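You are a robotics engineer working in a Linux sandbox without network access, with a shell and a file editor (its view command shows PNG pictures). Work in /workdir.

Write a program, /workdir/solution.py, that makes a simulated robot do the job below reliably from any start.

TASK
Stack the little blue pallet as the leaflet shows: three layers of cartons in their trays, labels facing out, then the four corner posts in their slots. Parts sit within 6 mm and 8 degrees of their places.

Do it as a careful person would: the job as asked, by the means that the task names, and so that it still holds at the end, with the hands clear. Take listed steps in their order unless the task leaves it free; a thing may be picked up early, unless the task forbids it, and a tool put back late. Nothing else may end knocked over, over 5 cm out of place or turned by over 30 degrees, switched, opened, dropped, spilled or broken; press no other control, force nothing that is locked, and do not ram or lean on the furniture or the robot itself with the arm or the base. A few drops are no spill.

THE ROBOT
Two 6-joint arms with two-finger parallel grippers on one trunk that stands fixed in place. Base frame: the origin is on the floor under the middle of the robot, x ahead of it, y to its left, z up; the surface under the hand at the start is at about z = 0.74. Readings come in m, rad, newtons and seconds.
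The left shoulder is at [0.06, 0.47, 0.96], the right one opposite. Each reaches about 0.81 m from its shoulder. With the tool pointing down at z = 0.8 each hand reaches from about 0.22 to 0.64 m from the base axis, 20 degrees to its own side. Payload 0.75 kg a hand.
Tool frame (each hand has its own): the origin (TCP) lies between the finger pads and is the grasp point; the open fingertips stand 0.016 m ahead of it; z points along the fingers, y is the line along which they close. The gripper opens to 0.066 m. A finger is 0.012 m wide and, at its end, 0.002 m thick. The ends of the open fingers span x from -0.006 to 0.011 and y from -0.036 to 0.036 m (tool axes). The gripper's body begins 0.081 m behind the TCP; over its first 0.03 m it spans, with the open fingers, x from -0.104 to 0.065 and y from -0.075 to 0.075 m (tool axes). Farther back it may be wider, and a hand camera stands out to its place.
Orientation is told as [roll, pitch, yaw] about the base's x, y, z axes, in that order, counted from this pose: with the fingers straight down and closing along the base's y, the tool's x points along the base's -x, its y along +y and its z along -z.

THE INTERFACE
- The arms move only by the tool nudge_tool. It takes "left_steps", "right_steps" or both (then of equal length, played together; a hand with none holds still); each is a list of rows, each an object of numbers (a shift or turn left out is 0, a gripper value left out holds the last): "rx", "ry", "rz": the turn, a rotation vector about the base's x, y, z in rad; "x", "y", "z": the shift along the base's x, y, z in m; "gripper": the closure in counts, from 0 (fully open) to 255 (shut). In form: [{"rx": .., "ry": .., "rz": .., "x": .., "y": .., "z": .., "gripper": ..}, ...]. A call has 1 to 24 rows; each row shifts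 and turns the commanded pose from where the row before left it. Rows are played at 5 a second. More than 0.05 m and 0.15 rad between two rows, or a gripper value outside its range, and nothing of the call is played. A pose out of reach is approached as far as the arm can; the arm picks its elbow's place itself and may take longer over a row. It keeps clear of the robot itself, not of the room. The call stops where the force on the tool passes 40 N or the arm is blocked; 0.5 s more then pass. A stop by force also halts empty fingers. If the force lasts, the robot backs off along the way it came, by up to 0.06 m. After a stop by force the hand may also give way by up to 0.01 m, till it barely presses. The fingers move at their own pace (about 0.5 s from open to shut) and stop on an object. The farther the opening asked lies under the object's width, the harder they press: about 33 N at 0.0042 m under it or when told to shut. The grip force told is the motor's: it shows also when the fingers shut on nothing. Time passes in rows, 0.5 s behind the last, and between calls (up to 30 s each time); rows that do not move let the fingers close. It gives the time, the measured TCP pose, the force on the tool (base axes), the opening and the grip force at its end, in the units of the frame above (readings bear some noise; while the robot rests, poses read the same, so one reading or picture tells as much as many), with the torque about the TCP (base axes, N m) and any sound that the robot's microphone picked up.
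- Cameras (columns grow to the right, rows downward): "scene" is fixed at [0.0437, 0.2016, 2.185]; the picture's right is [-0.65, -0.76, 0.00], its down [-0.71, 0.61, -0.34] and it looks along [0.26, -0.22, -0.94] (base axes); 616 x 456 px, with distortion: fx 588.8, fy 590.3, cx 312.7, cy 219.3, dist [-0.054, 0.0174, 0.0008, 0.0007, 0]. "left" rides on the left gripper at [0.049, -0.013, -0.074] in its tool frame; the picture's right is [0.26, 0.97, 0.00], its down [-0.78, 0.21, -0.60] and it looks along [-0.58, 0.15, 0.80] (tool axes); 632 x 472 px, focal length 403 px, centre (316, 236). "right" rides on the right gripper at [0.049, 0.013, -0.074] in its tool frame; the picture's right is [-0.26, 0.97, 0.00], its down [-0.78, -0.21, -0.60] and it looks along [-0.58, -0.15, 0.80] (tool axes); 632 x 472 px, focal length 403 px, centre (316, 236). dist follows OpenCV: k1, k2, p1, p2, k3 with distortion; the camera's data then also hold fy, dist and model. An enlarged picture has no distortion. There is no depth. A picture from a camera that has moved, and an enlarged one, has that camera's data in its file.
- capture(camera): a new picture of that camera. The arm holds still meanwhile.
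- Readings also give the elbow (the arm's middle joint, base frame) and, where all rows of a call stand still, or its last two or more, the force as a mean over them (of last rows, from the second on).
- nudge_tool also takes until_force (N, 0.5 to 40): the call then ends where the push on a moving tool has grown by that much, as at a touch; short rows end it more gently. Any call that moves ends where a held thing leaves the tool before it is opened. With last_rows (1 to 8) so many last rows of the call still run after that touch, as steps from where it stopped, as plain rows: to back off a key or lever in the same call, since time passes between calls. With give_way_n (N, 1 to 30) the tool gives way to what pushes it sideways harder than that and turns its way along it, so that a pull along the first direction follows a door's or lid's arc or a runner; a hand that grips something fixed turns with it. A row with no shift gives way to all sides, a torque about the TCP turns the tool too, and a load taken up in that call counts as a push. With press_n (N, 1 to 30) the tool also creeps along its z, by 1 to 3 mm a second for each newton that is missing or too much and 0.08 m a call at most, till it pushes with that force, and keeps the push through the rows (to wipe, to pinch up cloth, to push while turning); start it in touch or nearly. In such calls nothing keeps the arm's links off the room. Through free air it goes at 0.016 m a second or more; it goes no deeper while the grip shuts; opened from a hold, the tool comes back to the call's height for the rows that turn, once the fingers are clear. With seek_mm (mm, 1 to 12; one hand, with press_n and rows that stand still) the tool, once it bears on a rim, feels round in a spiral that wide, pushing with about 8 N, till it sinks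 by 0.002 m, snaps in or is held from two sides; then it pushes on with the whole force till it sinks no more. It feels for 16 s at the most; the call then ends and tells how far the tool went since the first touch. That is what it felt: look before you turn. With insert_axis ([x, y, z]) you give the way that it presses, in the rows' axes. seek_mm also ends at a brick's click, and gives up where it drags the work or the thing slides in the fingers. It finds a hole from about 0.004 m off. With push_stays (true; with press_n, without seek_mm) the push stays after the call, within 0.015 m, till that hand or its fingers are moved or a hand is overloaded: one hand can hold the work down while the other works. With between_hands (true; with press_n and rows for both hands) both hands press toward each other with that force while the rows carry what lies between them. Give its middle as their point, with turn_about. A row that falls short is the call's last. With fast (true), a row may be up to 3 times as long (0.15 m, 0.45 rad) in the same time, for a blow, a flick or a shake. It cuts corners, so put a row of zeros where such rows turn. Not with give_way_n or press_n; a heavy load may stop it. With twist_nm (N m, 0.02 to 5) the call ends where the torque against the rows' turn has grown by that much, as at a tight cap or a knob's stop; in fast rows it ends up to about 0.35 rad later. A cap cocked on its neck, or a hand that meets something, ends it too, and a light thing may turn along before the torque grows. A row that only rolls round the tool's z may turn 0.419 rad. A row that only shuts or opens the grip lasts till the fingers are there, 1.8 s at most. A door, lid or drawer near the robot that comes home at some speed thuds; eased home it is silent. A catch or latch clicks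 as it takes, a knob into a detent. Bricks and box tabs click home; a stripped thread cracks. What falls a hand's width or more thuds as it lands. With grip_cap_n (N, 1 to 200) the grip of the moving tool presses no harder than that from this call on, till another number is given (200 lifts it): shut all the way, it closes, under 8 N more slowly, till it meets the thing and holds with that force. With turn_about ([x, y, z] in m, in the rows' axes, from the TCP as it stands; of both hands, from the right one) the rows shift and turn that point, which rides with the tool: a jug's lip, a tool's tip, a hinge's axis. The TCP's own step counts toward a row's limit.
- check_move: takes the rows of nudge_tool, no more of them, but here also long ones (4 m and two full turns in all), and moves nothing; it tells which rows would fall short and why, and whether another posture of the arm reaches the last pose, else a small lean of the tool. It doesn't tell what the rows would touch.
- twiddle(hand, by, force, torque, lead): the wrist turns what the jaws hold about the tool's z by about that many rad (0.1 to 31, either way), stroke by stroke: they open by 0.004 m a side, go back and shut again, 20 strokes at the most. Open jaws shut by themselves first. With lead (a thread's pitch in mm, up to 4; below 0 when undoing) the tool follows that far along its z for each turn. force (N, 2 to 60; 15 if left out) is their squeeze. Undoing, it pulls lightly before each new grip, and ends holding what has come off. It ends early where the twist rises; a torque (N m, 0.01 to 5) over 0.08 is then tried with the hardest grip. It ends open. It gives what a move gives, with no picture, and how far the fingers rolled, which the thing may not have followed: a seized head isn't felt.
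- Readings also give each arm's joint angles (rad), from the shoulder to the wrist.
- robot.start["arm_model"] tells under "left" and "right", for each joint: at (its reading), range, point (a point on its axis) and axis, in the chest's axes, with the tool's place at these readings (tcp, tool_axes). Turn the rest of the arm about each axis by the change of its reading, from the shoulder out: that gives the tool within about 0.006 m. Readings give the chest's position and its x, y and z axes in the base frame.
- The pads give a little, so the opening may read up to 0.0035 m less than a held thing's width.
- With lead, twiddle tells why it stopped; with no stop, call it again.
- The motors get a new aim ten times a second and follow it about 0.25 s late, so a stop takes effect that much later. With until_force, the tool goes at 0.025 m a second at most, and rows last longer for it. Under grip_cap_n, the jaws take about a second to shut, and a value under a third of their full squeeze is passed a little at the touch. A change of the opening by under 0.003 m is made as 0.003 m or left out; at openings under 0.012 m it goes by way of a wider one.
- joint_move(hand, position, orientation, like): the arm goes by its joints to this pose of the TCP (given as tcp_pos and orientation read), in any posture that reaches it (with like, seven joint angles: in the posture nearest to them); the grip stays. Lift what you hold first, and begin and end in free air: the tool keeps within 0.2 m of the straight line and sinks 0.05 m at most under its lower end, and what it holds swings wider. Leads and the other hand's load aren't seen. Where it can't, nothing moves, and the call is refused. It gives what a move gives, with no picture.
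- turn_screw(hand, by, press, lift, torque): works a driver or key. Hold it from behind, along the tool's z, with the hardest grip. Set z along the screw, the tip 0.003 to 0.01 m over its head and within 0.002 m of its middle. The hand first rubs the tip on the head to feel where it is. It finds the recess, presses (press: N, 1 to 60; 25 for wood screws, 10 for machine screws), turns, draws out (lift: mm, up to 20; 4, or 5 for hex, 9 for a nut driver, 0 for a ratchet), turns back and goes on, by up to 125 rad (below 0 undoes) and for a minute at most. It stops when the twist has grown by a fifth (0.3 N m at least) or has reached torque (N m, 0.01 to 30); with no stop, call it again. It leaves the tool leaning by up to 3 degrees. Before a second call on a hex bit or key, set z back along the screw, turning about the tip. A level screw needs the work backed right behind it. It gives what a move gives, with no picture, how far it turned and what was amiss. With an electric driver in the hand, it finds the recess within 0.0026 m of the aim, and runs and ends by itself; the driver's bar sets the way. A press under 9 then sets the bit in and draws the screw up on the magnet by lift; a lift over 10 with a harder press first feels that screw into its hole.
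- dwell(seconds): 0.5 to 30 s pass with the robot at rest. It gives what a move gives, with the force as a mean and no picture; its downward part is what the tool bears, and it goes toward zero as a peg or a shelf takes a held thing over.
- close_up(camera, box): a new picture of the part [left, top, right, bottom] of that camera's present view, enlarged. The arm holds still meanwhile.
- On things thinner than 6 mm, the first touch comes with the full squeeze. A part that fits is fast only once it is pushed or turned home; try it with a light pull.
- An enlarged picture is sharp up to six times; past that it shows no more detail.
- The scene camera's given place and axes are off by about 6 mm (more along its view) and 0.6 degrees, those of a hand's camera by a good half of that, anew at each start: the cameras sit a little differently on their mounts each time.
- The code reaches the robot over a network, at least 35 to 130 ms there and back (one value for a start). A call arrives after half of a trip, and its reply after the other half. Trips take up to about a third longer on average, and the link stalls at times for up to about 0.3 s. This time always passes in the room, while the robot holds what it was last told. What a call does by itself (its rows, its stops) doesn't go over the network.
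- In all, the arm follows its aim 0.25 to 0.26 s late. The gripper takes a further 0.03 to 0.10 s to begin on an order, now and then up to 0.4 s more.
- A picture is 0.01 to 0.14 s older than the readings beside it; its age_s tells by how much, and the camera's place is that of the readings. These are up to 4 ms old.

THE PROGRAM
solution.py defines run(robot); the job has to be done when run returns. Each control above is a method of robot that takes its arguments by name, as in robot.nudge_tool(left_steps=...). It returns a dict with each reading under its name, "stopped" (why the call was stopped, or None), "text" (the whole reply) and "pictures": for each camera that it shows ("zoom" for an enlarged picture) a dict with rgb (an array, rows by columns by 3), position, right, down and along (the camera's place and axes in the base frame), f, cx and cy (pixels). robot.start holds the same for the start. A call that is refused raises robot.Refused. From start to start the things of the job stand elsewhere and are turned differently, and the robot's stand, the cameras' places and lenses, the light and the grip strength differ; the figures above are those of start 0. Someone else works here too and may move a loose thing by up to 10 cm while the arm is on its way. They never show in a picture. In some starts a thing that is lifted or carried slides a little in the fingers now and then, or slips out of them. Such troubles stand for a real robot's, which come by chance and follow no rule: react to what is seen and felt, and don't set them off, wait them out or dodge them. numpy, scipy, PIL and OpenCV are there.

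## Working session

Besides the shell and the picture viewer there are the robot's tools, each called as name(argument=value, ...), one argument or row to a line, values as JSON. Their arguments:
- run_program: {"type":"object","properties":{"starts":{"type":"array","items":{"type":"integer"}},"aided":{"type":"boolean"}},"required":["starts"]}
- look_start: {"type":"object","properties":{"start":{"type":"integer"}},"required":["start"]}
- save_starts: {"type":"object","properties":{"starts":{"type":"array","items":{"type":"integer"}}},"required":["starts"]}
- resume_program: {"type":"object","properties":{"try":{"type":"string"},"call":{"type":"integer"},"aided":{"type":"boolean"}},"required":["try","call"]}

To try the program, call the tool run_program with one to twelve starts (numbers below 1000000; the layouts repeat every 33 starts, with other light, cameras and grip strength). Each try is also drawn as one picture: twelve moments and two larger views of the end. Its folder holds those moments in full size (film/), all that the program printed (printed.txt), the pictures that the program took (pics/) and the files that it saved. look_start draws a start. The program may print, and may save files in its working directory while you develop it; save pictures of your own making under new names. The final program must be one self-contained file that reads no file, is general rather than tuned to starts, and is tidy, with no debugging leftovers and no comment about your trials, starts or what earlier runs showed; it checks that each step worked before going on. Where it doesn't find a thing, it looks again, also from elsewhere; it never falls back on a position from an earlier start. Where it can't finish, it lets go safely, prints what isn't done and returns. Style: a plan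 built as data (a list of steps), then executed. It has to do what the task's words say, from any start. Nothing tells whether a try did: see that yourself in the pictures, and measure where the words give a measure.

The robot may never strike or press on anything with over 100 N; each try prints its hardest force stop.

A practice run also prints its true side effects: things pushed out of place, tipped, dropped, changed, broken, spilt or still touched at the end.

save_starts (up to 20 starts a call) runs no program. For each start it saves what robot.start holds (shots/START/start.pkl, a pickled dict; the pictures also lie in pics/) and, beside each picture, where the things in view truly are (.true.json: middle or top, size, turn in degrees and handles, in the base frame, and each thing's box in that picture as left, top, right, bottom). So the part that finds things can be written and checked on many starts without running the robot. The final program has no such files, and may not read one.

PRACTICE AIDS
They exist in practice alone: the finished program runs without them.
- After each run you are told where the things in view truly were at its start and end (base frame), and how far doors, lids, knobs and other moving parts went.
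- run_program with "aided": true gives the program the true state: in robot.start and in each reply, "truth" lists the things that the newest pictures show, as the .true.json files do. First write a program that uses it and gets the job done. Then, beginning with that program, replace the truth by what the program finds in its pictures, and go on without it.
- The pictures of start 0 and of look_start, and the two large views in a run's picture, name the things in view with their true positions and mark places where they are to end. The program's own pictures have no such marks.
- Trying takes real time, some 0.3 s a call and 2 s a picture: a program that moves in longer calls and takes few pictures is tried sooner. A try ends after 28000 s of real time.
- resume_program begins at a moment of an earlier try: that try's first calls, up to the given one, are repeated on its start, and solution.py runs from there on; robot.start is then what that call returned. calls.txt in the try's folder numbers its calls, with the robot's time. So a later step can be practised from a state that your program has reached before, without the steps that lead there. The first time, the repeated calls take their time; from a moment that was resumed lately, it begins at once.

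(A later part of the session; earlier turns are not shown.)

```bash
cd /workdir && cat src/05_arm.py src/06_cell.py
```

```text
# ---------------------------------------------------------------- moving a soft arm

SAG = np.array([[0, -0.2, -0.5, 0, -0.1, 0], [0, -0.11, 0, 0, 0, 0]]) * DEG
FRICTION = np.array([[0.13, 0.35, 0.42, 0.13, 0.12, 0.14], [0, 0.06, 0, 0, 0, 0]]) * DEG
ROW_SHIFT, ROW_TURN, CALL_ROWS = 0.049, 0.148, 24
BRISK, CAREFUL, GENTLE = 0.044, 0.018, 0.007
PARKED = np.array([-0.68, -0.27, 1.81, 0, 1.61, 0])
DRAWN_IN = np.array([0.7, -1.0, 2.4, 0, 1.4, 0])
RISES = np.array([[0, -1, 0, 0, 0.8, 0], [0, -1, 0, 0, 0, 0], [0, -1, 0.8, 0, 0.2, 0]])


class Arm(Node):
    """An arm: its node holds the offsets between the joints' readings and their true angles.

    Its parent is the true place of the shoulder; the camera's mount and what it holds are its children.
    """

    def __init__(self, belief, robot, hand):
        self.robot, self.hand, self.offsets = robot, hand, np.zeros(6)
        shoulder = Node(belief, None, SHOULDERS[hand], doubt(5, 3, 0.35, 0.2))
        super().__init__(belief, shoulder, None, np.full(6, 2.2 * DEG))
        self.mount = Node(belief, self, camera_mount(hand), doubt(4, 4, 0.4, 0.4))
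        self.camera = Node(belief, self.mount, shift(), doubt(0.15, 0.15, 0.03, 0.03))
        self.read(robot.start)
        self.aim, self.adrift = tool_pose(hand, self.reading), True
        self.extra_lag = np.zeros((2, 6))
        self.held, self.mat_tint = None, None

    def joints(self):
        return self.reading + self.offsets

    def frames(self, joints):
        return link_frames(self.hand, joints, self.parent.local)

    def pose(self):
        return self.frames(self.joints())[-1]

    def own_twists(self):
        return np.array([adjoint(frame)[:, 3 + axis] * (HANDS[self.hand] if axis == Z else 1)
                         for frame, (axis, _) in zip(self.frames(self.joints()), JOINTS)]).T

    def correct(self, step):
        self.offsets = self.offsets + step

    def solve(self, tools, reach=REACH):
        """True joint angles for tool poses, and which of the poses can be reached."""
        joints, span = solve_joints(self.hand, SHOULDERS[self.hand] @ inverse(self.parent.local) @ tools)
        return joints, (span < reach) & ((joints > JOINT_LOW) & (joints < JOINT_HIGH)).all(-1)

    def reach(self, tool):
        joints, reached = self.solve(tool, FULL_STRETCH)
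        if not reached:
            raise Setback(f"a pose is out of the {self.hand} arm's reach")
        return joints

    def balls(self, joints, opening, load=None):
        """Centres and radii of balls that cover the arm and a load, given as points in the tool frame."""
        frames = self.frames(joints)
        points = np.vstack([*finger_points(opening)] + ([] if load is None else [load]))
        hand = np.vstack([np.c_[points, np.zeros(len(points))], hand_balls(self.hand)])
        link = grid((0,), (0,), np.linspace(0, 0.3, 7))
        centres = [carry(frames[-1], hand[:, :3]), carry(frames[1], link), carry(frames[2], link)]
        return np.concatenate(centres, -2), np.r_[hand[:, 3], np.full(2 * len(link), 0.042)]

    def load(self):
        return None if self.held is None else carry(self.held.local, OUTLINES[self.held.kind])

    def read(self, reply):
        rotation = Rotation.from_euler("xyz", reply[self.hand + "_orientation"]).as_matrix()
        self.reading = solve_joints(self.hand, compose(rotation, reply[self.hand + "_tcp_pos"]) @ DOWN)[0]
        self.opening = reply[self.hand + "_finger_gap"]

    def lag(self, reading, direction):
        """How far the motors' aim must lead the joints, for directions of travel from -1 to 1."""
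        frames, shoulder = link_frames(self.hand, reading), SHOULDERS[self.hand]
        torque = 8 * apart(frames[2], shoulder) + 12 * apart(frames[3], shoulder)
        terms = np.stack([np.ones_like(torque), torque], -1)
        learned = (self.extra_lag[0] * (1 - direction) + self.extra_lag[1] * (1 + direction)) / 2
        return terms @ SAG + terms @ FRICTION * direction + learned

    def play(self, aims, opening=None):
        rows = []
        for aim in aims:
            move = aim[:3, 3] - self.aim[:3, 3]
            spin = Rotation.from_matrix(aim[:3, :3] @ self.aim[:3, :3].T).as_rotvec()
            parts = int(max(norm(move) / ROW_SHIFT, norm(spin) / ROW_TURN)) + 1
            values = np.round(np.r_[move, spin] / parts, 9).tolist()
            rows += [dict(zip(("x", "y", "z", "rx", "ry", "rz"), values)) for _ in range(parts)]
            self.aim = aim
        if opening is not None:
            rows = rows or [{}]
            rows[0]["gripper"] = 255 if opening == 0 else float(np.clip((66.2 - opening / MM) / 0.26, 0, 255))
        calls = -(-len(rows) // CALL_ROWS)
        for part in np.array_split(np.array(rows), calls):
            reply = self.robot.nudge_tool(**{self.hand + "_steps": list(part)})
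            self.read(reply)
            if reply["stopped"]:
                self.aim, self.adrift = tool_pose(self.hand, self.reading), True
                raise Setback(f"the {self.hand} arm was stopped: {reply['stopped']}")

    def grip(self, opening):
        self.play([], opening)

    def follow(self, waypoints, pace=BRISK, opening=None, free=True):
        """Goes through true joint angles, leading each joint by its lag, and relaxes at the end."""
        if self.adrift:
            self.anchor()
        corners = np.vstack([self.reading, np.reshape(waypoints, (-1, 6)) - self.offsets])
        fine = np.vstack([np.linspace(a, b, 8, endpoint=False) for a, b in zip(corners, corners[1:])] + [corners[-1]])
        tools = tool_pose(self.hand, fine)
        turns = Rotation.from_matrix(tools[1:, :3, :3] @ tools[:-1, :3, :3].transpose(0, 2, 1)).magnitude()
        effort = np.maximum(norm(np.diff(tools[:, :3, 3], axis=0), axis=1), turns * ROW_SHIFT / ROW_TURN) / pace
        progress = np.r_[0, np.cumsum(effort + 1e-9)]
        speeds = [0.6] + [1] * int(np.ceil(progress[-1] - 1.3)) + [0.5, 0.2] if progress[-1] > 0.5 else [1]
        marks = np.cumsum(speeds) / np.sum(speeds) * progress[-1]
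        path = np.array([np.interp(marks, progress, joint) for joint in fine.T]).T
        directions = [np.zeros(6)]
        for move in np.diff(np.vstack([self.reading, path]), axis=0):
            directions.append(np.clip(directions[-1] + move / (0.08 * DEG), -1, 1))
        last = directions[-1]
        path, directions = np.vstack([path, path[-1], path[-1]]), np.array(directions[1:] + [last, 0 * last])
        self.play(tool_pose(self.hand, path + self.lag(path, directions)), opening)
        if free and not self.adrift:
            short = np.clip(path[-1] - self.reading, -0.7 * DEG, 0.7 * DEG)
            self.extra_lag = np.clip(self.extra_lag + 0.3 * short * [last < -0.99, last > 0.99], -2 * DEG, 2 * DEG)

    def anchor(self):
        """Makes the commanded pose known again, without moving the arm."""
        reading = self.reading + self.lag(self.reading, 0)
        self.aim = tool_pose(self.hand, reading)
        angles = Rotation.from_matrix((self.aim @ DOWN)[:3, :3]).as_euler("xyz")
        try:
            self.read(self.robot.joint_move(hand=self.hand, position=self.aim[:3, 3].tolist(),
                                            orientation=angles.tolist(), like=np.insert(reading, 2, 0).tolist()))
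            self.adrift = False
        except self.robot.Refused:
            self.aim = tool_pose(self.hand, self.reading)

    def glide(self, tools, pace=CAREFUL, opening=None, free=True):
        """Goes in straight lines through tool poses."""
        corners = [self.pose(), *np.reshape(tools, (-1, 4, 4))]
        for tool in corners[1:]:
            self.reach(tool)
        line = np.concatenate([between(a, b, 3) for a, b in zip(corners, corners[1:])])
        self.follow(self.solve(line)[0], pace, opening, free)

    def rise(self, height):
        """Goes straight up or, at full stretch, up about the shoulder."""
        joints, reached = self.solve(shift(z=height) @ self.pose(), FULL_STRETCH)
        self.follow(joints if reached else self.joints() + RISES[0] * height / 0.5, CAREFUL)

    def miss(self, tool, points):
        return norm(carry(self.pose(), points) - carry(tool, points), axis=1).max()

    def settle(self, tool, tolerance, points=FINGERTIP[None], tries=4):
        """Corrects the pose until points of the tool frame are within a tolerance of their places."""
        for _ in range(tries):
            if self.miss(tool, points) < tolerance:
                break
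            self.glide(tool)
        return self.miss(tool, points)

    def photograph(self, box=None):
        if box is None:
            picture = self.robot.capture(camera=self.hand)["pictures"][self.hand]
        else:
            picture = self.robot.close_up(camera=self.hand, box=box)["pictures"]["zoom"]
        rotation = (camera_pose(picture) @ inverse(camera_mount(self.hand)))[:3, :3]
        self.reading = solve_joints(self.hand, compose(rotation, tool_pose(self.hand, self.reading)[:3, 3]))[0]
        self.loosen(np.full(6, 0.02 * DEG))
        self.camera.attach(self.mount, shift(), doubt(0.15, 0.15, 0.03, 0.03))
        view = View(picture, self.camera)
        for finger in finger_points(self.opening):
            view.hide_hull(carry(self.pose(), finger), 10)
        self.mat_tint = view.mat_tint() if self.mat_tint is None else self.mat_tint
        view.classify(self.mat_tint)
        return view


# ---------------------------------------------------------------- the cell: what is where, and how to get there

ON_TABLE = doubt(2, 0.3, 0.15, 2)
ANYWHERE = doubt(60, 0.3, 0.15, 20)
DISTURBED = doubt(4, 0.3, 0.3, 4)
LABEL_SURE = 1.0


def post_seat(corner, inset, floor):
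    return turn(Z, corner * QUARTER) @ shift(inset * MM, inset * MM, floor * MM)


def around(body, radius=0.14):
    return [(middle - radius, middle + radius) for middle in body.centre()[:2]]


class Cell:
    """The arms, the cameras and the parts, with the means to look at them and travel among them."""

    def __init__(self, robot):
        self.robot, self.belief = robot, Belief()
        self.arms = {hand: Arm(self.belief, robot, hand) for hand in HANDS}
        self.scene_picture, self.mat_tint = robot.start["pictures"]["scene"], None
        self.overhead = Node(self.belief, None, camera_pose(self.scene_picture), doubt(7, 14, 0.7, 0.7))
        self.bodies = [Body(self.belief, kind, None, shift(), ANYWHERE)
                       for kind, count in INVENTORY.items() for _ in range(count)]
        for body in self.bodies:
            body.lost = True
        self.pallet, self.leaflet, self.rack = self.bodies[:3]
        self.bodies += [Body(self.belief, "post", self.rack, post_seat(corner, 41, RACK_FLOOR), doubt(1.2, 0.5, 1, 4))
                        for corner in range(4)]

    def present(self, without=()):
        return [body for body in self.bodies if body not in without and not any(b.lost for b in body.column())]

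    def missing(self):
        return [body for body in self.bodies if body.lost]

    def load(self):
        """What is on the pallet, from the top down."""
        load = [body for body in self.present([self.pallet]) if self.pallet in body.column()]
        return sorted(load, key=lambda body: -body.pose()[Z, 3])

    def laden(self):
        return any(body.parent is self.pallet for body in self.bodies)

    def top_layer(self):
        """The uppermost tray and its cartons."""
        trays = [body for body in self.load() if body.kind == "tray"][:1]
        return trays + [body for body in self.load() if body.parent in trays]

    def buried(self, body):
        """Whether a body lies under a tray, where it moves only with the pallet."""
        return body.kind != "post" and body in self.load() and body not in self.top_layer()

    def lose(self, body):
        body.attach(None, flattened(body.pose()), ANYWHERE)
        body.lost = True

    def scene(self, without=()):
        return [(body.shape, body.pose()) for body in self.present(without)]

    def obstacles(self, without=(), extra=()):
        """What the arms must keep clear of. A stack that is lost from sight still stands somewhere near."""
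        ghost = [(TOWER, self.pallet.pose())] * (self.pallet.lost and self.laden())
        return Obstacles(self.scene([*without, *(arm.held for arm in self.arms.values())]) + list(extra) + ghost)

    # Seeing

    def match(self, view, body, guess=None, max_reach=60):
        spread = self.belief.spread(view.camera, body) + np.diag(doubt(0.2, 0.2, 0.15, 0.15) ** 2)
        return view.match(body.shape, body.pose(), spread, self.scene([body]), guess, max_reach)

    def accept(self, view, body, match):
        seen = inverse(view.camera.pose()) @ match.pose
        if match.surprise > 30:
            body.loosen(np.abs(twist_of(inverse(body.pose()) @ match.pose)) * [1, 1, 0.3, 0.3, 0.3, 1])
        temper = inverse(np.eye(6) + match.information @ np.diag(doubt(0.12, 0.15, 0.12, 0.08) ** 2))
        self.belief.update(view.camera, body, seen, temper @ match.information, temper @ match.pull)
        body.lost, body.misses = False, 0

    def vacancy(self, view, body, pose):
        return view.vacancy(body.shape, pose, self.scene([body]))

    def measure(self, view, body, guess=None, max_reach=60, least_share=0.55, least_length=0.04):
        """Corrects the estimate by one body; False if it is plainly not there, None if that can't be told."""
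        match = self.match(view, body, guess, max_reach)
        if match is None or match.surprise > 12 and self.buried(body):
            return None
        if self.vacancy(view, body, match.pose) > 0.15:
            return False
        if match.share > least_share and match.length > least_length and (match.support > 0.2 or body.in_hand()):
            self.accept(view, body, match)
            return True
        return False if match.length > 0.1 and match.share < 0.45 else None

    def guesses(self, view, kind, area, ignored=(), least=0.68):
        """Rough poses of things of a kind on the table that no known body accounts for."""
        scene = self.scene(ignored)
        others, top = Obstacles(scene, table=False), SHAPES[kind].probes[0][2]
        return [guess for guess in view.detect(kind, area, least)
                if others.clearance(carry(guess, grid((0,), (0,), (0.003,)))) > 0.012
                and view.in_sight(np.vstack([carry(guess @ turn(Z, yaw), top) for yaw in (0, np.pi)]), scene).mean() > 0.3]

    def reconsider(self, view, body, **demands):
        """Tries whether a body has been pushed a little. The estimate changes only if the picture bears it out."""
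        covariance = self.belief.covariance.copy()
        for depth, part in enumerate(body.column()):
            if part is body or not self.buried(part):
                part.loosen(DISTURBED * 0.6 ** depth)
        if self.measure(view, body, max_reach=90, **demands):
            return True
        self.belief.covariance = covariance
        return False

    def confirm(self, view, body):
        """Measures a body that matters now, allowing for a poorly known camera or a small push."""
        if self.measure(view, body, max_reach=90):
            return True
        if body.parent is None:
            guesses = self.guesses(view, body.kind, around(body, 0.07), [body], 0.5)
            if guesses and self.measure(view, body, body.nearest_twin(guesses[0])):
                return True
        return self.reconsider(view, body)

    def review(self, view):
        """Measures what shows of the pallet and its load, allowing for a push; returns the parts found."""
        found = []
        for body in filter(view.frames, [self.pallet, *self.load()]):
            outcome = self.measure(view, body, max_reach=50)
            if outcome is False:
                outcome = self.reconsider(view, body, least_share=0.72, least_length=0.3 if self.buried(body) else 0.1)
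            found += [body] * bool(outcome)
        return found

    def study(self, view, done=()):
        """Measures everything else that the picture shows, and reads the labels in it."""
        eye, measured = view.camera.pose()[:3, 3], list(done)
        for body in sorted(self.present(done), key=lambda b: (b is not self.pallet, norm(b.centre() - eye))):
            if view.frames(body) and not body.in_hand():
                outcome = self.measure(view, body, max_reach=16)
                measured += [body] * bool(outcome)
                if outcome is False and body.parent is None:
                    body.misses += body.kind in ("tray", *CARTONS)
                    if body.misses > 1 or self.vacancy(view, body, body.pose()) > 0.25:
                        self.lose(body)
        for body in measured:
            if body.kind in CARTONS:
                body.label += view.label_evidence(body.pose(), self.scene())
        self.discover(view)

    def discover(self, view):
        """Looks for whatever is lost."""
        for kind in INVENTORY:
            lost = [body for body in self.missing() if body.kind == kind]
            least = 0.5 if kind == "pallet" and self.laden() else 0.68
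            for guess in self.guesses(view, kind, MAT, least=least) if lost else []:
                body = min(lost, key=lambda b: apart(b.pose(), guess), default=None)
                if body is not None and self.adopt(view, body, guess):
                    lost.remove(body)

    def adopt(self, view, body, guess):
        """Tries a rough pose for a lost body and keeps it if the edges agree."""
        last, best = body.pose(), None
        quarters = (0, 1) if body is self.pallet and not self.laden() else (0,)
        guesses = [body.nearest_twin(guess) @ turn(Z, k * QUARTER) for k in quarters]
        body.lost = False
        for guess in guesses:
            body.attach(None, guess, ANYWHERE)
            match = self.match(view, body, guess, 90)
            if match and match.support > 0.2 and match.length > 0.04 and match.share > (best.share if best else 0.62):
                best = match
        body.attach(None, last if best is None else flattened(best.pose), ANYWHERE)
        if best is None:
            body.lost = True
        else:
            self.accept(view, body, best)
            body.label = view.label_evidence(body.pose(), self.scene()) if body.kind in CARTONS else 0.0
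        return not body.lost

    def overhead_view(self, area):
        whole = View(self.scene_picture, self.overhead)
        pixels = whole.project(grid(*area, (TABLE, TABLE + 0.1)))[0]
        box = np.r_[np.clip(pixels.min(0), 0, whole.size - 40), np.clip(pixels.max(0), 40, whole.size)]
        view = View(self.robot.close_up(camera="scene", box=box.astype(int).tolist())["pictures"]["zoom"], self.overhead)
        for arm in self.arms.values():
            centres, radii = arm.balls(arm.joints(), arm.opening)
            view.hide_balls(centres, radii + 0.018)
        self.mat_tint = view.mat_tint() if self.mat_tint is None else self.mat_tint
        view.classify(self.mat_tint)
        return view

    def look(self, arm, body=None):
        """Takes a picture with a hand's camera; tells whether a body is where it was thought to be."""
        view = arm.photograph()
        found = body is not None and self.confirm(view, body)
        self.study(view, [body] * found)
        return found

    # Travelling

    def clearance(self, arm, joints, obstacles):
        return obstacles.clearance(*arm.balls(joints, arm.opening, arm.load()))

    def route(self, arm, goal):
        """The lowest way, straight in the joints but for a rise at either end, that keeps clear of everything."""
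        obstacles, start = self.obstacles(), arm.joints()
        wanted = min(0.025, 0.8 * self.clearance(arm, np.array([start, goal]), obstacles).min())
        ends = []
        for end in (start, goal):
            ends.append([(0, end, 1.0)])
            for lift, (k, rise) in itertools.product((0.1, 0.2, 0.35, 0.55), enumerate(RISES)):
                via = np.clip(end + lift * rise, JOINT_LOW, JOINT_HIGH)
                room = self.clearance(arm, np.linspace(end, via, 7), obstacles).min()
                ends[-1] += [(lift + 0.15 * k, via, room - wanted)] * int(room > wanted)
        best = -np.inf, None
        for first, last in sorted(itertools.product(*ends), key=lambda pair: pair[0][0] + pair[1][0])[:120]:
            room = self.clearance(arm, np.linspace(first[1], last[1], 30), obstacles)
            margin = min(room.min() - wanted, room[4:-4].min() - min(0.025, 2 * wanted))
            best = max(best, (margin, [first[1], last[1], goal]), key=lambda pair: pair[0])
            if margin >= 0:
                break
        if best[0] + wanted < min(0.002, wanted - 0.002):
            raise Setback(f"the {arm.hand} arm finds no clear way")
        return best[1]

    def disengage(self, arm):
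        """Edges away from whatever the hand or its load is close to."""
        obstacles = self.obstacles()
        if self.clearance(arm, arm.joints(), obstacles) < 0.007:
            steps = grid((0, -1, 1), (0, -1, 1), (1, 0))
            steps = 0.035 * steps[steps.any(1)] / norm(steps[steps.any(1)], axis=1, keepdims=True)
            lines = shift(*steps.T[..., None] * np.linspace(0.1, 1, 7)) @ arm.pose()
            joints, reached = arm.solve(lines, FULL_STRETCH)
            room = np.minimum(self.clearance(arm, joints, obstacles), 0.012)
            merit = np.where(reached.all(1), room.mean(1) + 2 * room.min(1) + 0.05 * steps[:, Z], -np.inf)
            if reached.all(1).any():
                arm.follow(joints[merit.argmax()], CAREFUL)

    def travel(self, arm, goal, opening=None):
        for other in self.arms.values():
            if other is not arm:
                self.park(other)
        self.disengage(arm)
        arm.follow(self.route(arm, goal), BRISK, opening)

    def park(self, arm, posture=PARKED):
        if np.abs(arm.joints() - posture).max() > 0.15:
            self.disengage(arm)
            arm.follow(self.route(arm, posture))

    def viewpoint(self, arm, point, distance, sides, subject):
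        """Joint angles from which a point shows between the fingers, if possible from one of some directions."""
        sight = np.array([-0.4, -0.11 * HANDS[arm.hand], 0.91])
        tools = np.array([fingers_at((0, 0, 0), *angles) for angles in
                          grid(np.arange(0, 360, 20), (-40, -20, 0, 20, 40), (-25, 0, 25)) * DEG])
        lines = tools[:, :3, :3] @ sight
        tools[:, :3, 3] = point - distance * lines - tools[:, :3, :3] @ arm.mount.local[:3, 3]
        joints, reached = arm.solve(tools)
        astray = np.arccos(np.clip((-lines @ np.transpose([(0, 0, 1)] if sides is None else sides)).max(1), -1, 1))
        cost = astray + 0.2 * np.abs(joints - arm.joints()).max(1) + 0.3 * np.arccos(np.clip(-tools[:, 2, 2], -1, 1))
        obstacles = self.obstacles()
        scene = self.scene([arm.held, *(body for body in self.bodies if subject in body.column())])
        for k in [k for k in np.argsort(cost) if reached[k]]:
            free = cast(point - distance * lines[k], lines[k][None], scene)[0][0] > distance - 0.045
            if free and self.clearance(arm, joints[k], obstacles) > 0.035:
                return joints[k]
        return None

    def face(self, arm, point, distance, sides=None, subject=None):
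        """Brings a hand's camera to look at a point, which may lie within a subject; tells whether there was a way."""
        for stretch in (1, 1.3, 1.7, 2.2):
            joints = self.viewpoint(arm, point, distance * stretch, sides, subject)
            if joints is not None:
                self.travel(arm, joints, None if arm.held else WIDE_OPEN)
                return True
        return False

    def inspect(self, arm, body, distance=0.24, sides=None):
        return self.face(arm, body.centre(), distance, sides, body.column()[-1]) and self.look(arm, body)

    def nearer_arm(self, body):
        return self.arms["left" if body.centre()[Y] > 0 else "right"]

    # Taking stock

    def glance(self):
        self.study(self.overhead_view(((0.22, 1.0), (-0.66, 0.66))))

    def survey_from_above(self):
        for posture in (PARKED, DRAWN_IN):
            for arm in self.arms.values():
                self.park(arm, posture)
            self.glance()
            for middle in (0, -0.38, 0.38):
                self.study(self.overhead_view(((0.24, 0.84), (middle - 0.3, middle + 0.3))))
            if not self.missing():
                break

    def sweep(self):
        """Looks over the whole mat with the hands' cameras for as long as something is lost."""
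        for distance, y, x in grid((0.4, 0.28), (-0.08, -0.3, -0.52, 0.1, 0.3, 0.5), (0.38, 0.62)):
            arm = self.arms["left" if y > 0 else "right"]
            if self.missing() and self.face(arm, np.array([x, y, TABLE]), distance):
                self.look(arm)

    def search(self):
        """Looks for what is lost: near its last place, then from above, then all over."""
        for body in self.missing():
            arm = self.nearer_arm(body)
            if body.lost and self.face(arm, np.r_[body.centre()[:2], TABLE + 0.02], 0.33):
                self.look(arm)
        if self.missing():
            self.survey_from_above()
            self.sweep()
        for body in self.bodies:
            body.searched = body.lost

    def calibrate(self, arm):
        """Learns an arm's errors from several views of the pallet and of the larger things on its side."""
        marks = [body for body in self.present() if body.kind in ("pallet", "tray", "rack")
                 and (body is self.pallet or self.nearer_arm(body) is arm)]
        marks.sort(key=lambda body: body is self.rack)
        if not any(self.inspect(arm, body, 0.38) for body in marks):
            return False
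        for k, body in enumerate(marks + marks[:1]):
            bearing = (2.2 * k + 1.6) * HANDS[arm.hand]
            self.inspect(arm, body, 0.28, [(0.5 * np.cos(bearing), 0.5 * np.sin(bearing), 0.87)])
        return True

    def survey_stack(self, arm):
        """Looks at the stack aslant until the pallet and the top layer have been seen; what never shows is lost."""
        wanted, seen, views = [self.pallet, *self.top_layer()], [], 0
        middle = np.mean([body.centre() for body in wanted], 0) * 0.7 + self.pallet.centre() * 0.3
        toward = SHOULDERS[arm.hand][:3, 3] - middle
        bearing = np.arctan2(toward[Y], toward[X])
        bearing -= wrap(bearing - heading(self.pallet.pose()) - QUARTER / 2, QUARTER)
        for turned, slant in ((0, 0.6), (1, 0.55), (-1, 0.55), (0, 0.2)):
            side = turn(Z, bearing + turned * QUARTER) @ turn(Y, slant)
            if set(wanted) - set(seen) and self.face(arm, middle, middle[Z] - TABLE + 0.23, [side[:3, Z]], self.pallet):
                view = arm.photograph()
                found = self.review(view)
                self.study(view, found)
                seen, views = seen + found, views + 1
        gone = set(wanted) - {part for body in seen for part in body.column()} if views > 1 else ()
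        for body in [body for body in gone if body.parent not in gone]:
            self.lose(body)

    def read_label(self, carton):
        for distance, up in ((0.22, 0.7), (0.3, 0.8), (0.2, 0.55)):
            if abs(carton.label) >= LABEL_SURE or carton.lost:
                break
            across = np.sqrt(1 - up ** 2) * carton.pose()[:3, Y]
            self.inspect(self.nearer_arm(carton), carton, distance, [across + [0, 0, up], -across + [0, 0, up]])
        return abs(carton.label) >= LABEL_SURE
```

```bash
cd /workdir && cat src/07_planner.py
```

```text
# ---------------------------------------------------------------- choosing hand, grasp and place

Grasp = namedtuple("Grasp", "tool square opening cost rough")
Handling = namedtuple("Handling", "grasps width hover")
Move = namedtuple("Move", "cost arm body grasp target")
Stroke = namedtuple("Stroke", "cost arm body tools opening")
STAND_OFF = shift(z=-0.055)
DRAG_PRESS = 12 * MM


def carton_grasps():
    """Across the width. Rough ones are not square to the faces and only serve to fetch a far carton."""
    grasps = []
    for yaw, along, tilt in grid((0, 180), (0, -8, 8, -16, 16, -25, 25), (0, -12, 12, -24, 24, -36, 36, -50, 50)):
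        point, cost = np.array([along, 0, 19 + abs(tilt) / 25]) * MM, abs(along) / 25 + (tilt / 24) ** 2
        square = fingers_at(point, yaw * DEG, tilt * DEG)
        grasps.append(Grasp(square, square, 57 * MM, cost, False))
        if tilt in (0, 24, 36, 50) and abs(along) in (0, 25):
            for twist, skew in grid((0, -14, 14, -26, 26), (0, -12, 12, -22, 22))[1:]:
                tool = fingers_at(point, (yaw + twist) * DEG, tilt * DEG, skew * DEG)
                grasps.append(Grasp(tool, square, WIDE_OPEN, cost + 4 + (twist / 14) ** 2 + (skew / 10) ** 2, True))
    return grasps


def tray_grasps():
    grasps = []
    for side, yaw, along, tilt in grid(range(4), (0, 180), (0, -25, 25, -48, 48), (0, -12, 12, -24, 24, -36, 36, -48, 48)):
        point = np.array([along, 69.25, 5.5 + abs(tilt) / 18]) * MM
        tool = turn(Z, side * QUARTER) @ fingers_at(point, yaw * DEG, tilt * DEG)
        grasps.append(Grasp(tool, tool, 20 * MM, abs(along) / 30 + (tilt / 24) ** 2, False))
    return grasps


def post_grasps():
    """By the top of either leg. With the rough ones the camera cannot see the foot."""
    grasps, other_leg, other_finger = [], np.eye(4)[[1, 0, 2, 3]], np.diag([1, -1, 1, 1])
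    for blind, tilt in grid((0, 1), (-44, -34, -24, -12, 0, 6, 12, 18, 24, 32, 40, 48)):
        backward = max(-tilt, 0)
        point = np.array([-13.5 - 2.5 * blind - backward / 4.5, -1.5, POST_LENGTH - 12 + backward / 15]) * MM
        first = fingers_at(point, 0, tilt * DEG) if blind else fingers_at(point, np.pi, -tilt * DEG)
        for tool in (first, other_leg @ first @ other_finger):
            grasps.append(Grasp(tool, tool, 15 * MM, min(((tilt - 11) / 10) ** 2, 3 + abs(tilt) / 8),
                                bool(blind or not 0 <= tilt <= 24)))
    return grasps


HANDLING = {"tray": Handling(tray_grasps(), 2.5 * MM, 40 * MM), "post": Handling(post_grasps(), 3 * MM, 33 * MM),
            **dict.fromkeys(CARTONS, Handling(carton_grasps(), 44 * MM, 52 * MM))}


def present_grasp(body):
    tool = inverse(body.local)
    return HANDLING[body.kind].grasps[0]._replace(tool=tool, square=tool)


class Planner:
    """Finds moves: a hand and a grasp that suit both where a part is and where it is to go."""

    def __init__(self, cell):
        self.cell, self.builder = cell, cell.arms["right"]
        self.way = []

    def costs(self, arm, body, pose, grasps, extra=(), slack=0.0):
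        """How awkward each grasp is with the body at a pose: infinite if out of reach or obstructed."""
        tools = pose @ np.array([grasp.tool for grasp in grasps])
        lifted = shift(z=HANDLING[body.kind].hover * np.array([[0], [0.3], [1]])) @ tools
        joints, reached = arm.solve(np.concatenate([lifted, [tools @ STAND_OFF]]), REACH + slack)
        costs = np.full(len(grasps), np.inf)
        own, others = Obstacles([(body.shape, pose)]), self.cell.obstacles([body], extra)
        for opening in {grasp.opening for grasp in grasps}:
            chosen = np.nonzero(reached.all(0) & [grasp.opening == opening for grasp in grasps])[0]
            if len(chosen):
                centres, radii = arm.balls(joints[:, chosen], opening)
                bulky = radii + 0.006 * (radii > 0)
                room = others.clearance(centres, bulky, 0.02).min(0)
                fits = (room > 1.5 * MM - slack / 2) & (own.clearance(centres, bulky, 0.005).min(0) > 1 * MM)
                stretch = np.clip(1 - joints[:, chosen, 2].min(0) / 0.8, 0, 1)
                costs[chosen] = np.where(fits, 2 * np.exp(-np.maximum(room, 0) / 0.004) + 2 * stretch, np.inf)
        return costs

    def allows(self, arm, body, pose, grasp):
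        """Whether a grasp that was chosen before is still just about possible."""
        return np.isfinite(self.costs(arm, body, pose, [grasp], slack=0.005)[0])

    def pick_ups(self, arm, body, rough):
        """The grasps by which an arm can take a body where it is, with their costs, best first."""
        grasps = [grasp for grasp in HANDLING[body.kind].grasps if rough or not grasp.rough]
        costs = self.costs(arm, body, body.pose(), grasps) + [grasp.cost for grasp in grasps]
        return [(costs[k], grasps[k]) for k in np.argsort(costs) if np.isfinite(costs[k])]

    def direct(self, body, targets):
        """The building arm's best move straight to one of some equivalent poses, or None."""
        pick_ups, moves = self.pick_ups(self.builder, body, False), []
        for target in targets if pick_ups else []:
            costs = self.costs(self.builder, body, target, [grasp for _, grasp in pick_ups])
            costs += [cost for cost, _ in pick_ups]
            moves.append(Move(costs.min(), self.builder, body, pick_ups[costs.argmin()][1], target))
        return cheapest(moves)

    def reserved(self):
        """What the pallet will sweep on its way to the working place, and the stack that will stand there."""
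        return [(SHAPES["pallet"], pose) for pose in self.way] + [(TOWER, (self.way or [self.cell.pallet.pose()])[-1])]

    def free_spots(self, body, keep_clear):
        """Poses on the table with room round them, those that the building arm reaches well coming first."""
        yaws = np.arange(0, 360, 30) * DEG
        spots = upright(*grid(np.arange(0.305, 0.68, 0.025), np.arange(-0.58, 0.56, 0.025), yaws).T)
        outline = OUTLINES[body.kind]
        points = carry(spots, outline[outline[:, Z] == 0] + [0, 0, 0.01])
        taken = Obstacles(self.cell.scene([body]) + self.reserved() + list(keep_clear), table=False)
        wanted = 0.1 if body.kind == "post" else 0.04
        room = taken.clearance(points, limit=wanted)
        beyond = np.abs(apart(spots, SHOULDERS[self.builder.hand]) - 0.43) - 0.12
        cost = 25 * np.maximum(beyond, 0) + 2 * apart(spots, body.pose()) + 40 * (wanted - room)
        usable = (room > 0.018) & (points[..., X].min(1) > MAT[X][0] + 0.008) & (apart(spots, body.pose()) > 0.02)
        return spots[usable], cost[usable]

    def stop_over(self, body, targets=(), holder=None, keep_clear=()):
        """The best move to a free spot from which the body can be taken on, or None."""
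        spots, costs = self.free_spots(body, keep_clear)
        arms = self.cell.arms.values() if holder is None else [holder]
        plain = [grasp for grasp in HANDLING[body.kind].grasps if grasp.cost < 1.4 and not grasp.rough]
        moves = []
        for arm in arms:
            if holder is None:
                pick_ups = self.pick_ups(arm, body, True)[:6]
            else:
                pick_ups = [(0, present_grasp(body))]
            if not pick_ups:
                continue
            pick_ups = [(cost, grasp._replace(tool=grasp.square), grasp) for cost, grasp in pick_ups]
            tools = spots[:, None] @ np.array([square.tool for _, square, _ in pick_ups])
            reached = arm.solve(shift(z=HANDLING[body.kind].hover) @ tools, REACH - 0.004)[1].any(1)
            found = 0
            for k in [k for k in np.argsort(costs) if reached[k]][:150]:
                there = self.costs(arm, body, spots[k], [square for _, square, _ in pick_ups])
                there += [cost for cost, _, _ in pick_ups]
                if np.isfinite(there.min()):
                    onward = self.onward_cost(body, spots[k], plain, targets)
                    moves.append(Move(there.min() + costs[k] + onward, arm, body, pick_ups[there.argmin()][2], spots[k]))
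                    found += 1 if onward < 10 else 0.15
                if found >= 6:
                    break
        return cheapest(moves)

    def onward_cost(self, body, spot, grasps, targets):
        """How hard it will be to take a body on from a spot, even beside the finished stack."""
        tower = self.reserved()[-1:]
        costs = self.costs(self.builder, body, spot, grasps, tower) + [grasp.cost for grasp in grasps]
        if len(targets) and np.isfinite(costs.min()):
            costs = costs + np.min([self.costs(self.builder, body, target, grasps) for target in targets], 0)
        if np.isfinite(costs.min()):
            return min(costs.min(), 9)
        return 10 + min(self.costs(self.cell.arms["left"], body, spot, grasps, tower).min(), 10)

    def make_room(self, body):
        """The best move that takes a loose neighbour out of the hand's way to a body, or None."""
        toward = (SHOULDERS[self.cell.nearer_arm(body).hand] - body.pose())[:2, 3]
        lane = [shift(*distance * toward / norm(toward)) @ flattened(body.pose()) for distance in (0.08, 0, 0.16)]
        near = [other for other in self.cell.present([body, *self.cell.load()])
                if other.kind in HANDLING and apart(other.pose(), lane[0]) < 0.17]
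        near.sort(key=lambda other: apart(other.pose(), lane[0]) - 0.5 * other.centre()[Z])
        return first(self.stop_over(other, keep_clear=[(TOWER, pose) for pose in lane]) for other in near)

    def footprint_gaps(self, shape, way, bodies):
        """Seen from above, how near a shape comes to each of some bodies on a way."""
        swept = Obstacles([(shape, pose) for pose in way], table=False)
        outlines = (carry(body.pose(), OUTLINES[body.kind]) * [1, 1, 0] + [0, 0, TABLE + 0.01] for body in bodies)
        return np.array([swept.clearance(points, limit=0.1) for points in outlines])

    def blockers(self, way):
        """The loose things that the pallet would come near on a way, or None if a fixture is among them."""
        bodies = [body for body in self.cell.present([self.cell.pallet]) if body.parent is None]
        passing, final = (self.footprint_gaps(SHAPES["pallet"], poses, bodies) for poses in (way, way[-1:]))
        fixed = np.array([body.kind in ("rack", "leaflet") for body in bodies])
        near = np.where(fixed, (passing < 0.012) | (final < 0.06), (passing < 0.008) | (final < 0.018))
        return None if (near & fixed).any() else list(itertools.compress(bodies, near))

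    def choose_way(self):
        """Picks a working place well within the building arm's reach, and the way there."""
        start, shoulder, options = self.cell.pallet.pose(), SHOULDERS[self.builder.hand], []
        x0, y0, yaw = start[X, 3], start[Y, 3], heading(start)
        for x, y in grid(np.arange(0.355, 0.54, 0.015), np.arange(-0.3, 0, 0.015)):
            goal = upright(x, y, yaw)
            radius, front = apart(goal, shoulder), carry(goal, OUTLINES["pallet"])[:, X].min()
            if not 0.43 < radius < 0.54 or front < MAT[X][0] + 0.005:
                continue
            cramped = max(0.0, 0.09 - self.footprint_gaps(SHAPES["pallet"], [goal], [self.cell.rack])[0])
            for via in (goal, upright(x, y0, yaw), upright(x0, y, yaw)):
                way = [*between(start, via, 4), *between(via, goal, 4)]
                near = self.blockers(way)
                if near is not None:
                    cost = len(near) + sum(body.kind == "tray" for body in near) + 0.5 * (via is not goal)
                    cost += 6 * (apart(start, via) + apart(via, goal)) + 150 * cramped
                    options.append((cost + 30 * max(0, radius - 0.475) + 150 * max(0, radius - 0.5), way))
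        if not options:
            raise GiveUp("there is no room for the pallet within reach")
        self.way = min(options, key=lambda option: option[0])[1]

    def stroke(self, body, goal):
        """The best way to draw a body to a goal with the finger pads pressed on its top, or None."""
        start, obstacles = body.pose(), self.cell.obstacles([body])
        travel = (goal - start)[:3, 3]
        ahead = travel / norm(travel)
        if body is self.cell.pallet:
            spots, opening = np.outer((0.03, 0.01, 0.045, 0.06), ahead), 0.05
        else:
            spots, opening = grid((0, -0.015, 0.015, -0.028, 0.028), (0, -0.008, 0.008)) @ start[:3, :2].T, 0.0
        top = start[:3, 3] + [0, 0, body.shape.high[:, Z].max()]
        along = shift(*np.outer(travel + 0.008 * ahead, np.linspace(0, 1, 5)))
        angles = grid(np.arange(0, 36, 5), (0, -10, 10, -20, 20, -30, 30, -45, 45)) * DEG
        costs = (20 * norm(spots - spots[0], axis=1)[:, None] + np.abs(angles).sum(1)).ravel()
        strokes = []
        for arm in self.cell.arms.values():
            outward = top - SHOULDERS[arm.hand][:3, 3]
            hands = [fingers_at(top + [0, 0, 0.005 * np.sin(tilt)], np.arctan2(outward[Y], outward[X]) + turned, tilt)
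                     for tilt, turned in angles]
            tools = along @ (shift(*spots.T)[:, None] @ np.array(hands)).reshape(-1, 1, 4, 4)
            joints, reached = arm.solve(np.concatenate([tools, raised(tools[:, :1], 0.04)], 1))
            usable = reached.all(1) & arm.solve(raised(tools, -DRAG_PRESS))[1].all(1)
            total = costs + 3 * np.clip(1 - joints[..., 2].min(1) / 0.8, 0, 1) + (arm is not self.builder)
            for k in [k for k in np.argsort(total) if usable[k]][:120]:
                if obstacles.clearance(*arm.balls(joints[k], opening)).min() > 0.009:
                    strokes.append(Stroke(total[k], arm, body, tools[k], opening))
                    break
        return cheapest(strokes)

    def draw_in(self, carton):
        """The best stroke that brings a far carton to where it can be taken, or at least nearer, or None."""
        start, others = carton.pose(), [body for body in self.cell.present([carton]) if body.parent is None]
        room = np.minimum(0.006, 0.8 * self.footprint_gaps(carton.shape, [start], others))
        plain = [grasp for grasp in HANDLING[carton.kind].grasps if not grasp.rough]
        options = []
        for length, bearing in grid((0.04, 0.07, 0.1, 0.14), np.arange(0, 360, 20) * DEG):
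            goal = shift(length * np.cos(bearing), length * np.sin(bearing)) @ start
            far, was = (min(apart(pose, shoulder) for shoulder in SHOULDERS.values()) for pose in (goal, start))
            if far < was + 0.01 and (self.footprint_gaps(carton.shape, between(start, goal, 5), others) > room).all():
                taking = min((self.costs(arm, carton, goal, plain, slack=-0.008) + [grasp.cost for grasp in plain]).min()
                             for arm in self.cell.arms.values())
                if np.isfinite(taking) or far < was - 0.02:
                    options.append((min(taking, 15) + 40 * (far - was) + 20 * length, goal))
        return first(self.stroke(carton, goal) for _, goal in sorted(options, key=lambda option: option[0]))


def cheapest(moves):
    return min((move for move in moves if move is not None and np.isfinite(move.cost)),
               key=lambda move: move.cost, default=None)


def first(options):
    return next((option for option in options if option is not None), None)


def first_move(moves):
    move = first(moves)
    if move is None:
        raise Setback("no hand can take the part")
    return move
```

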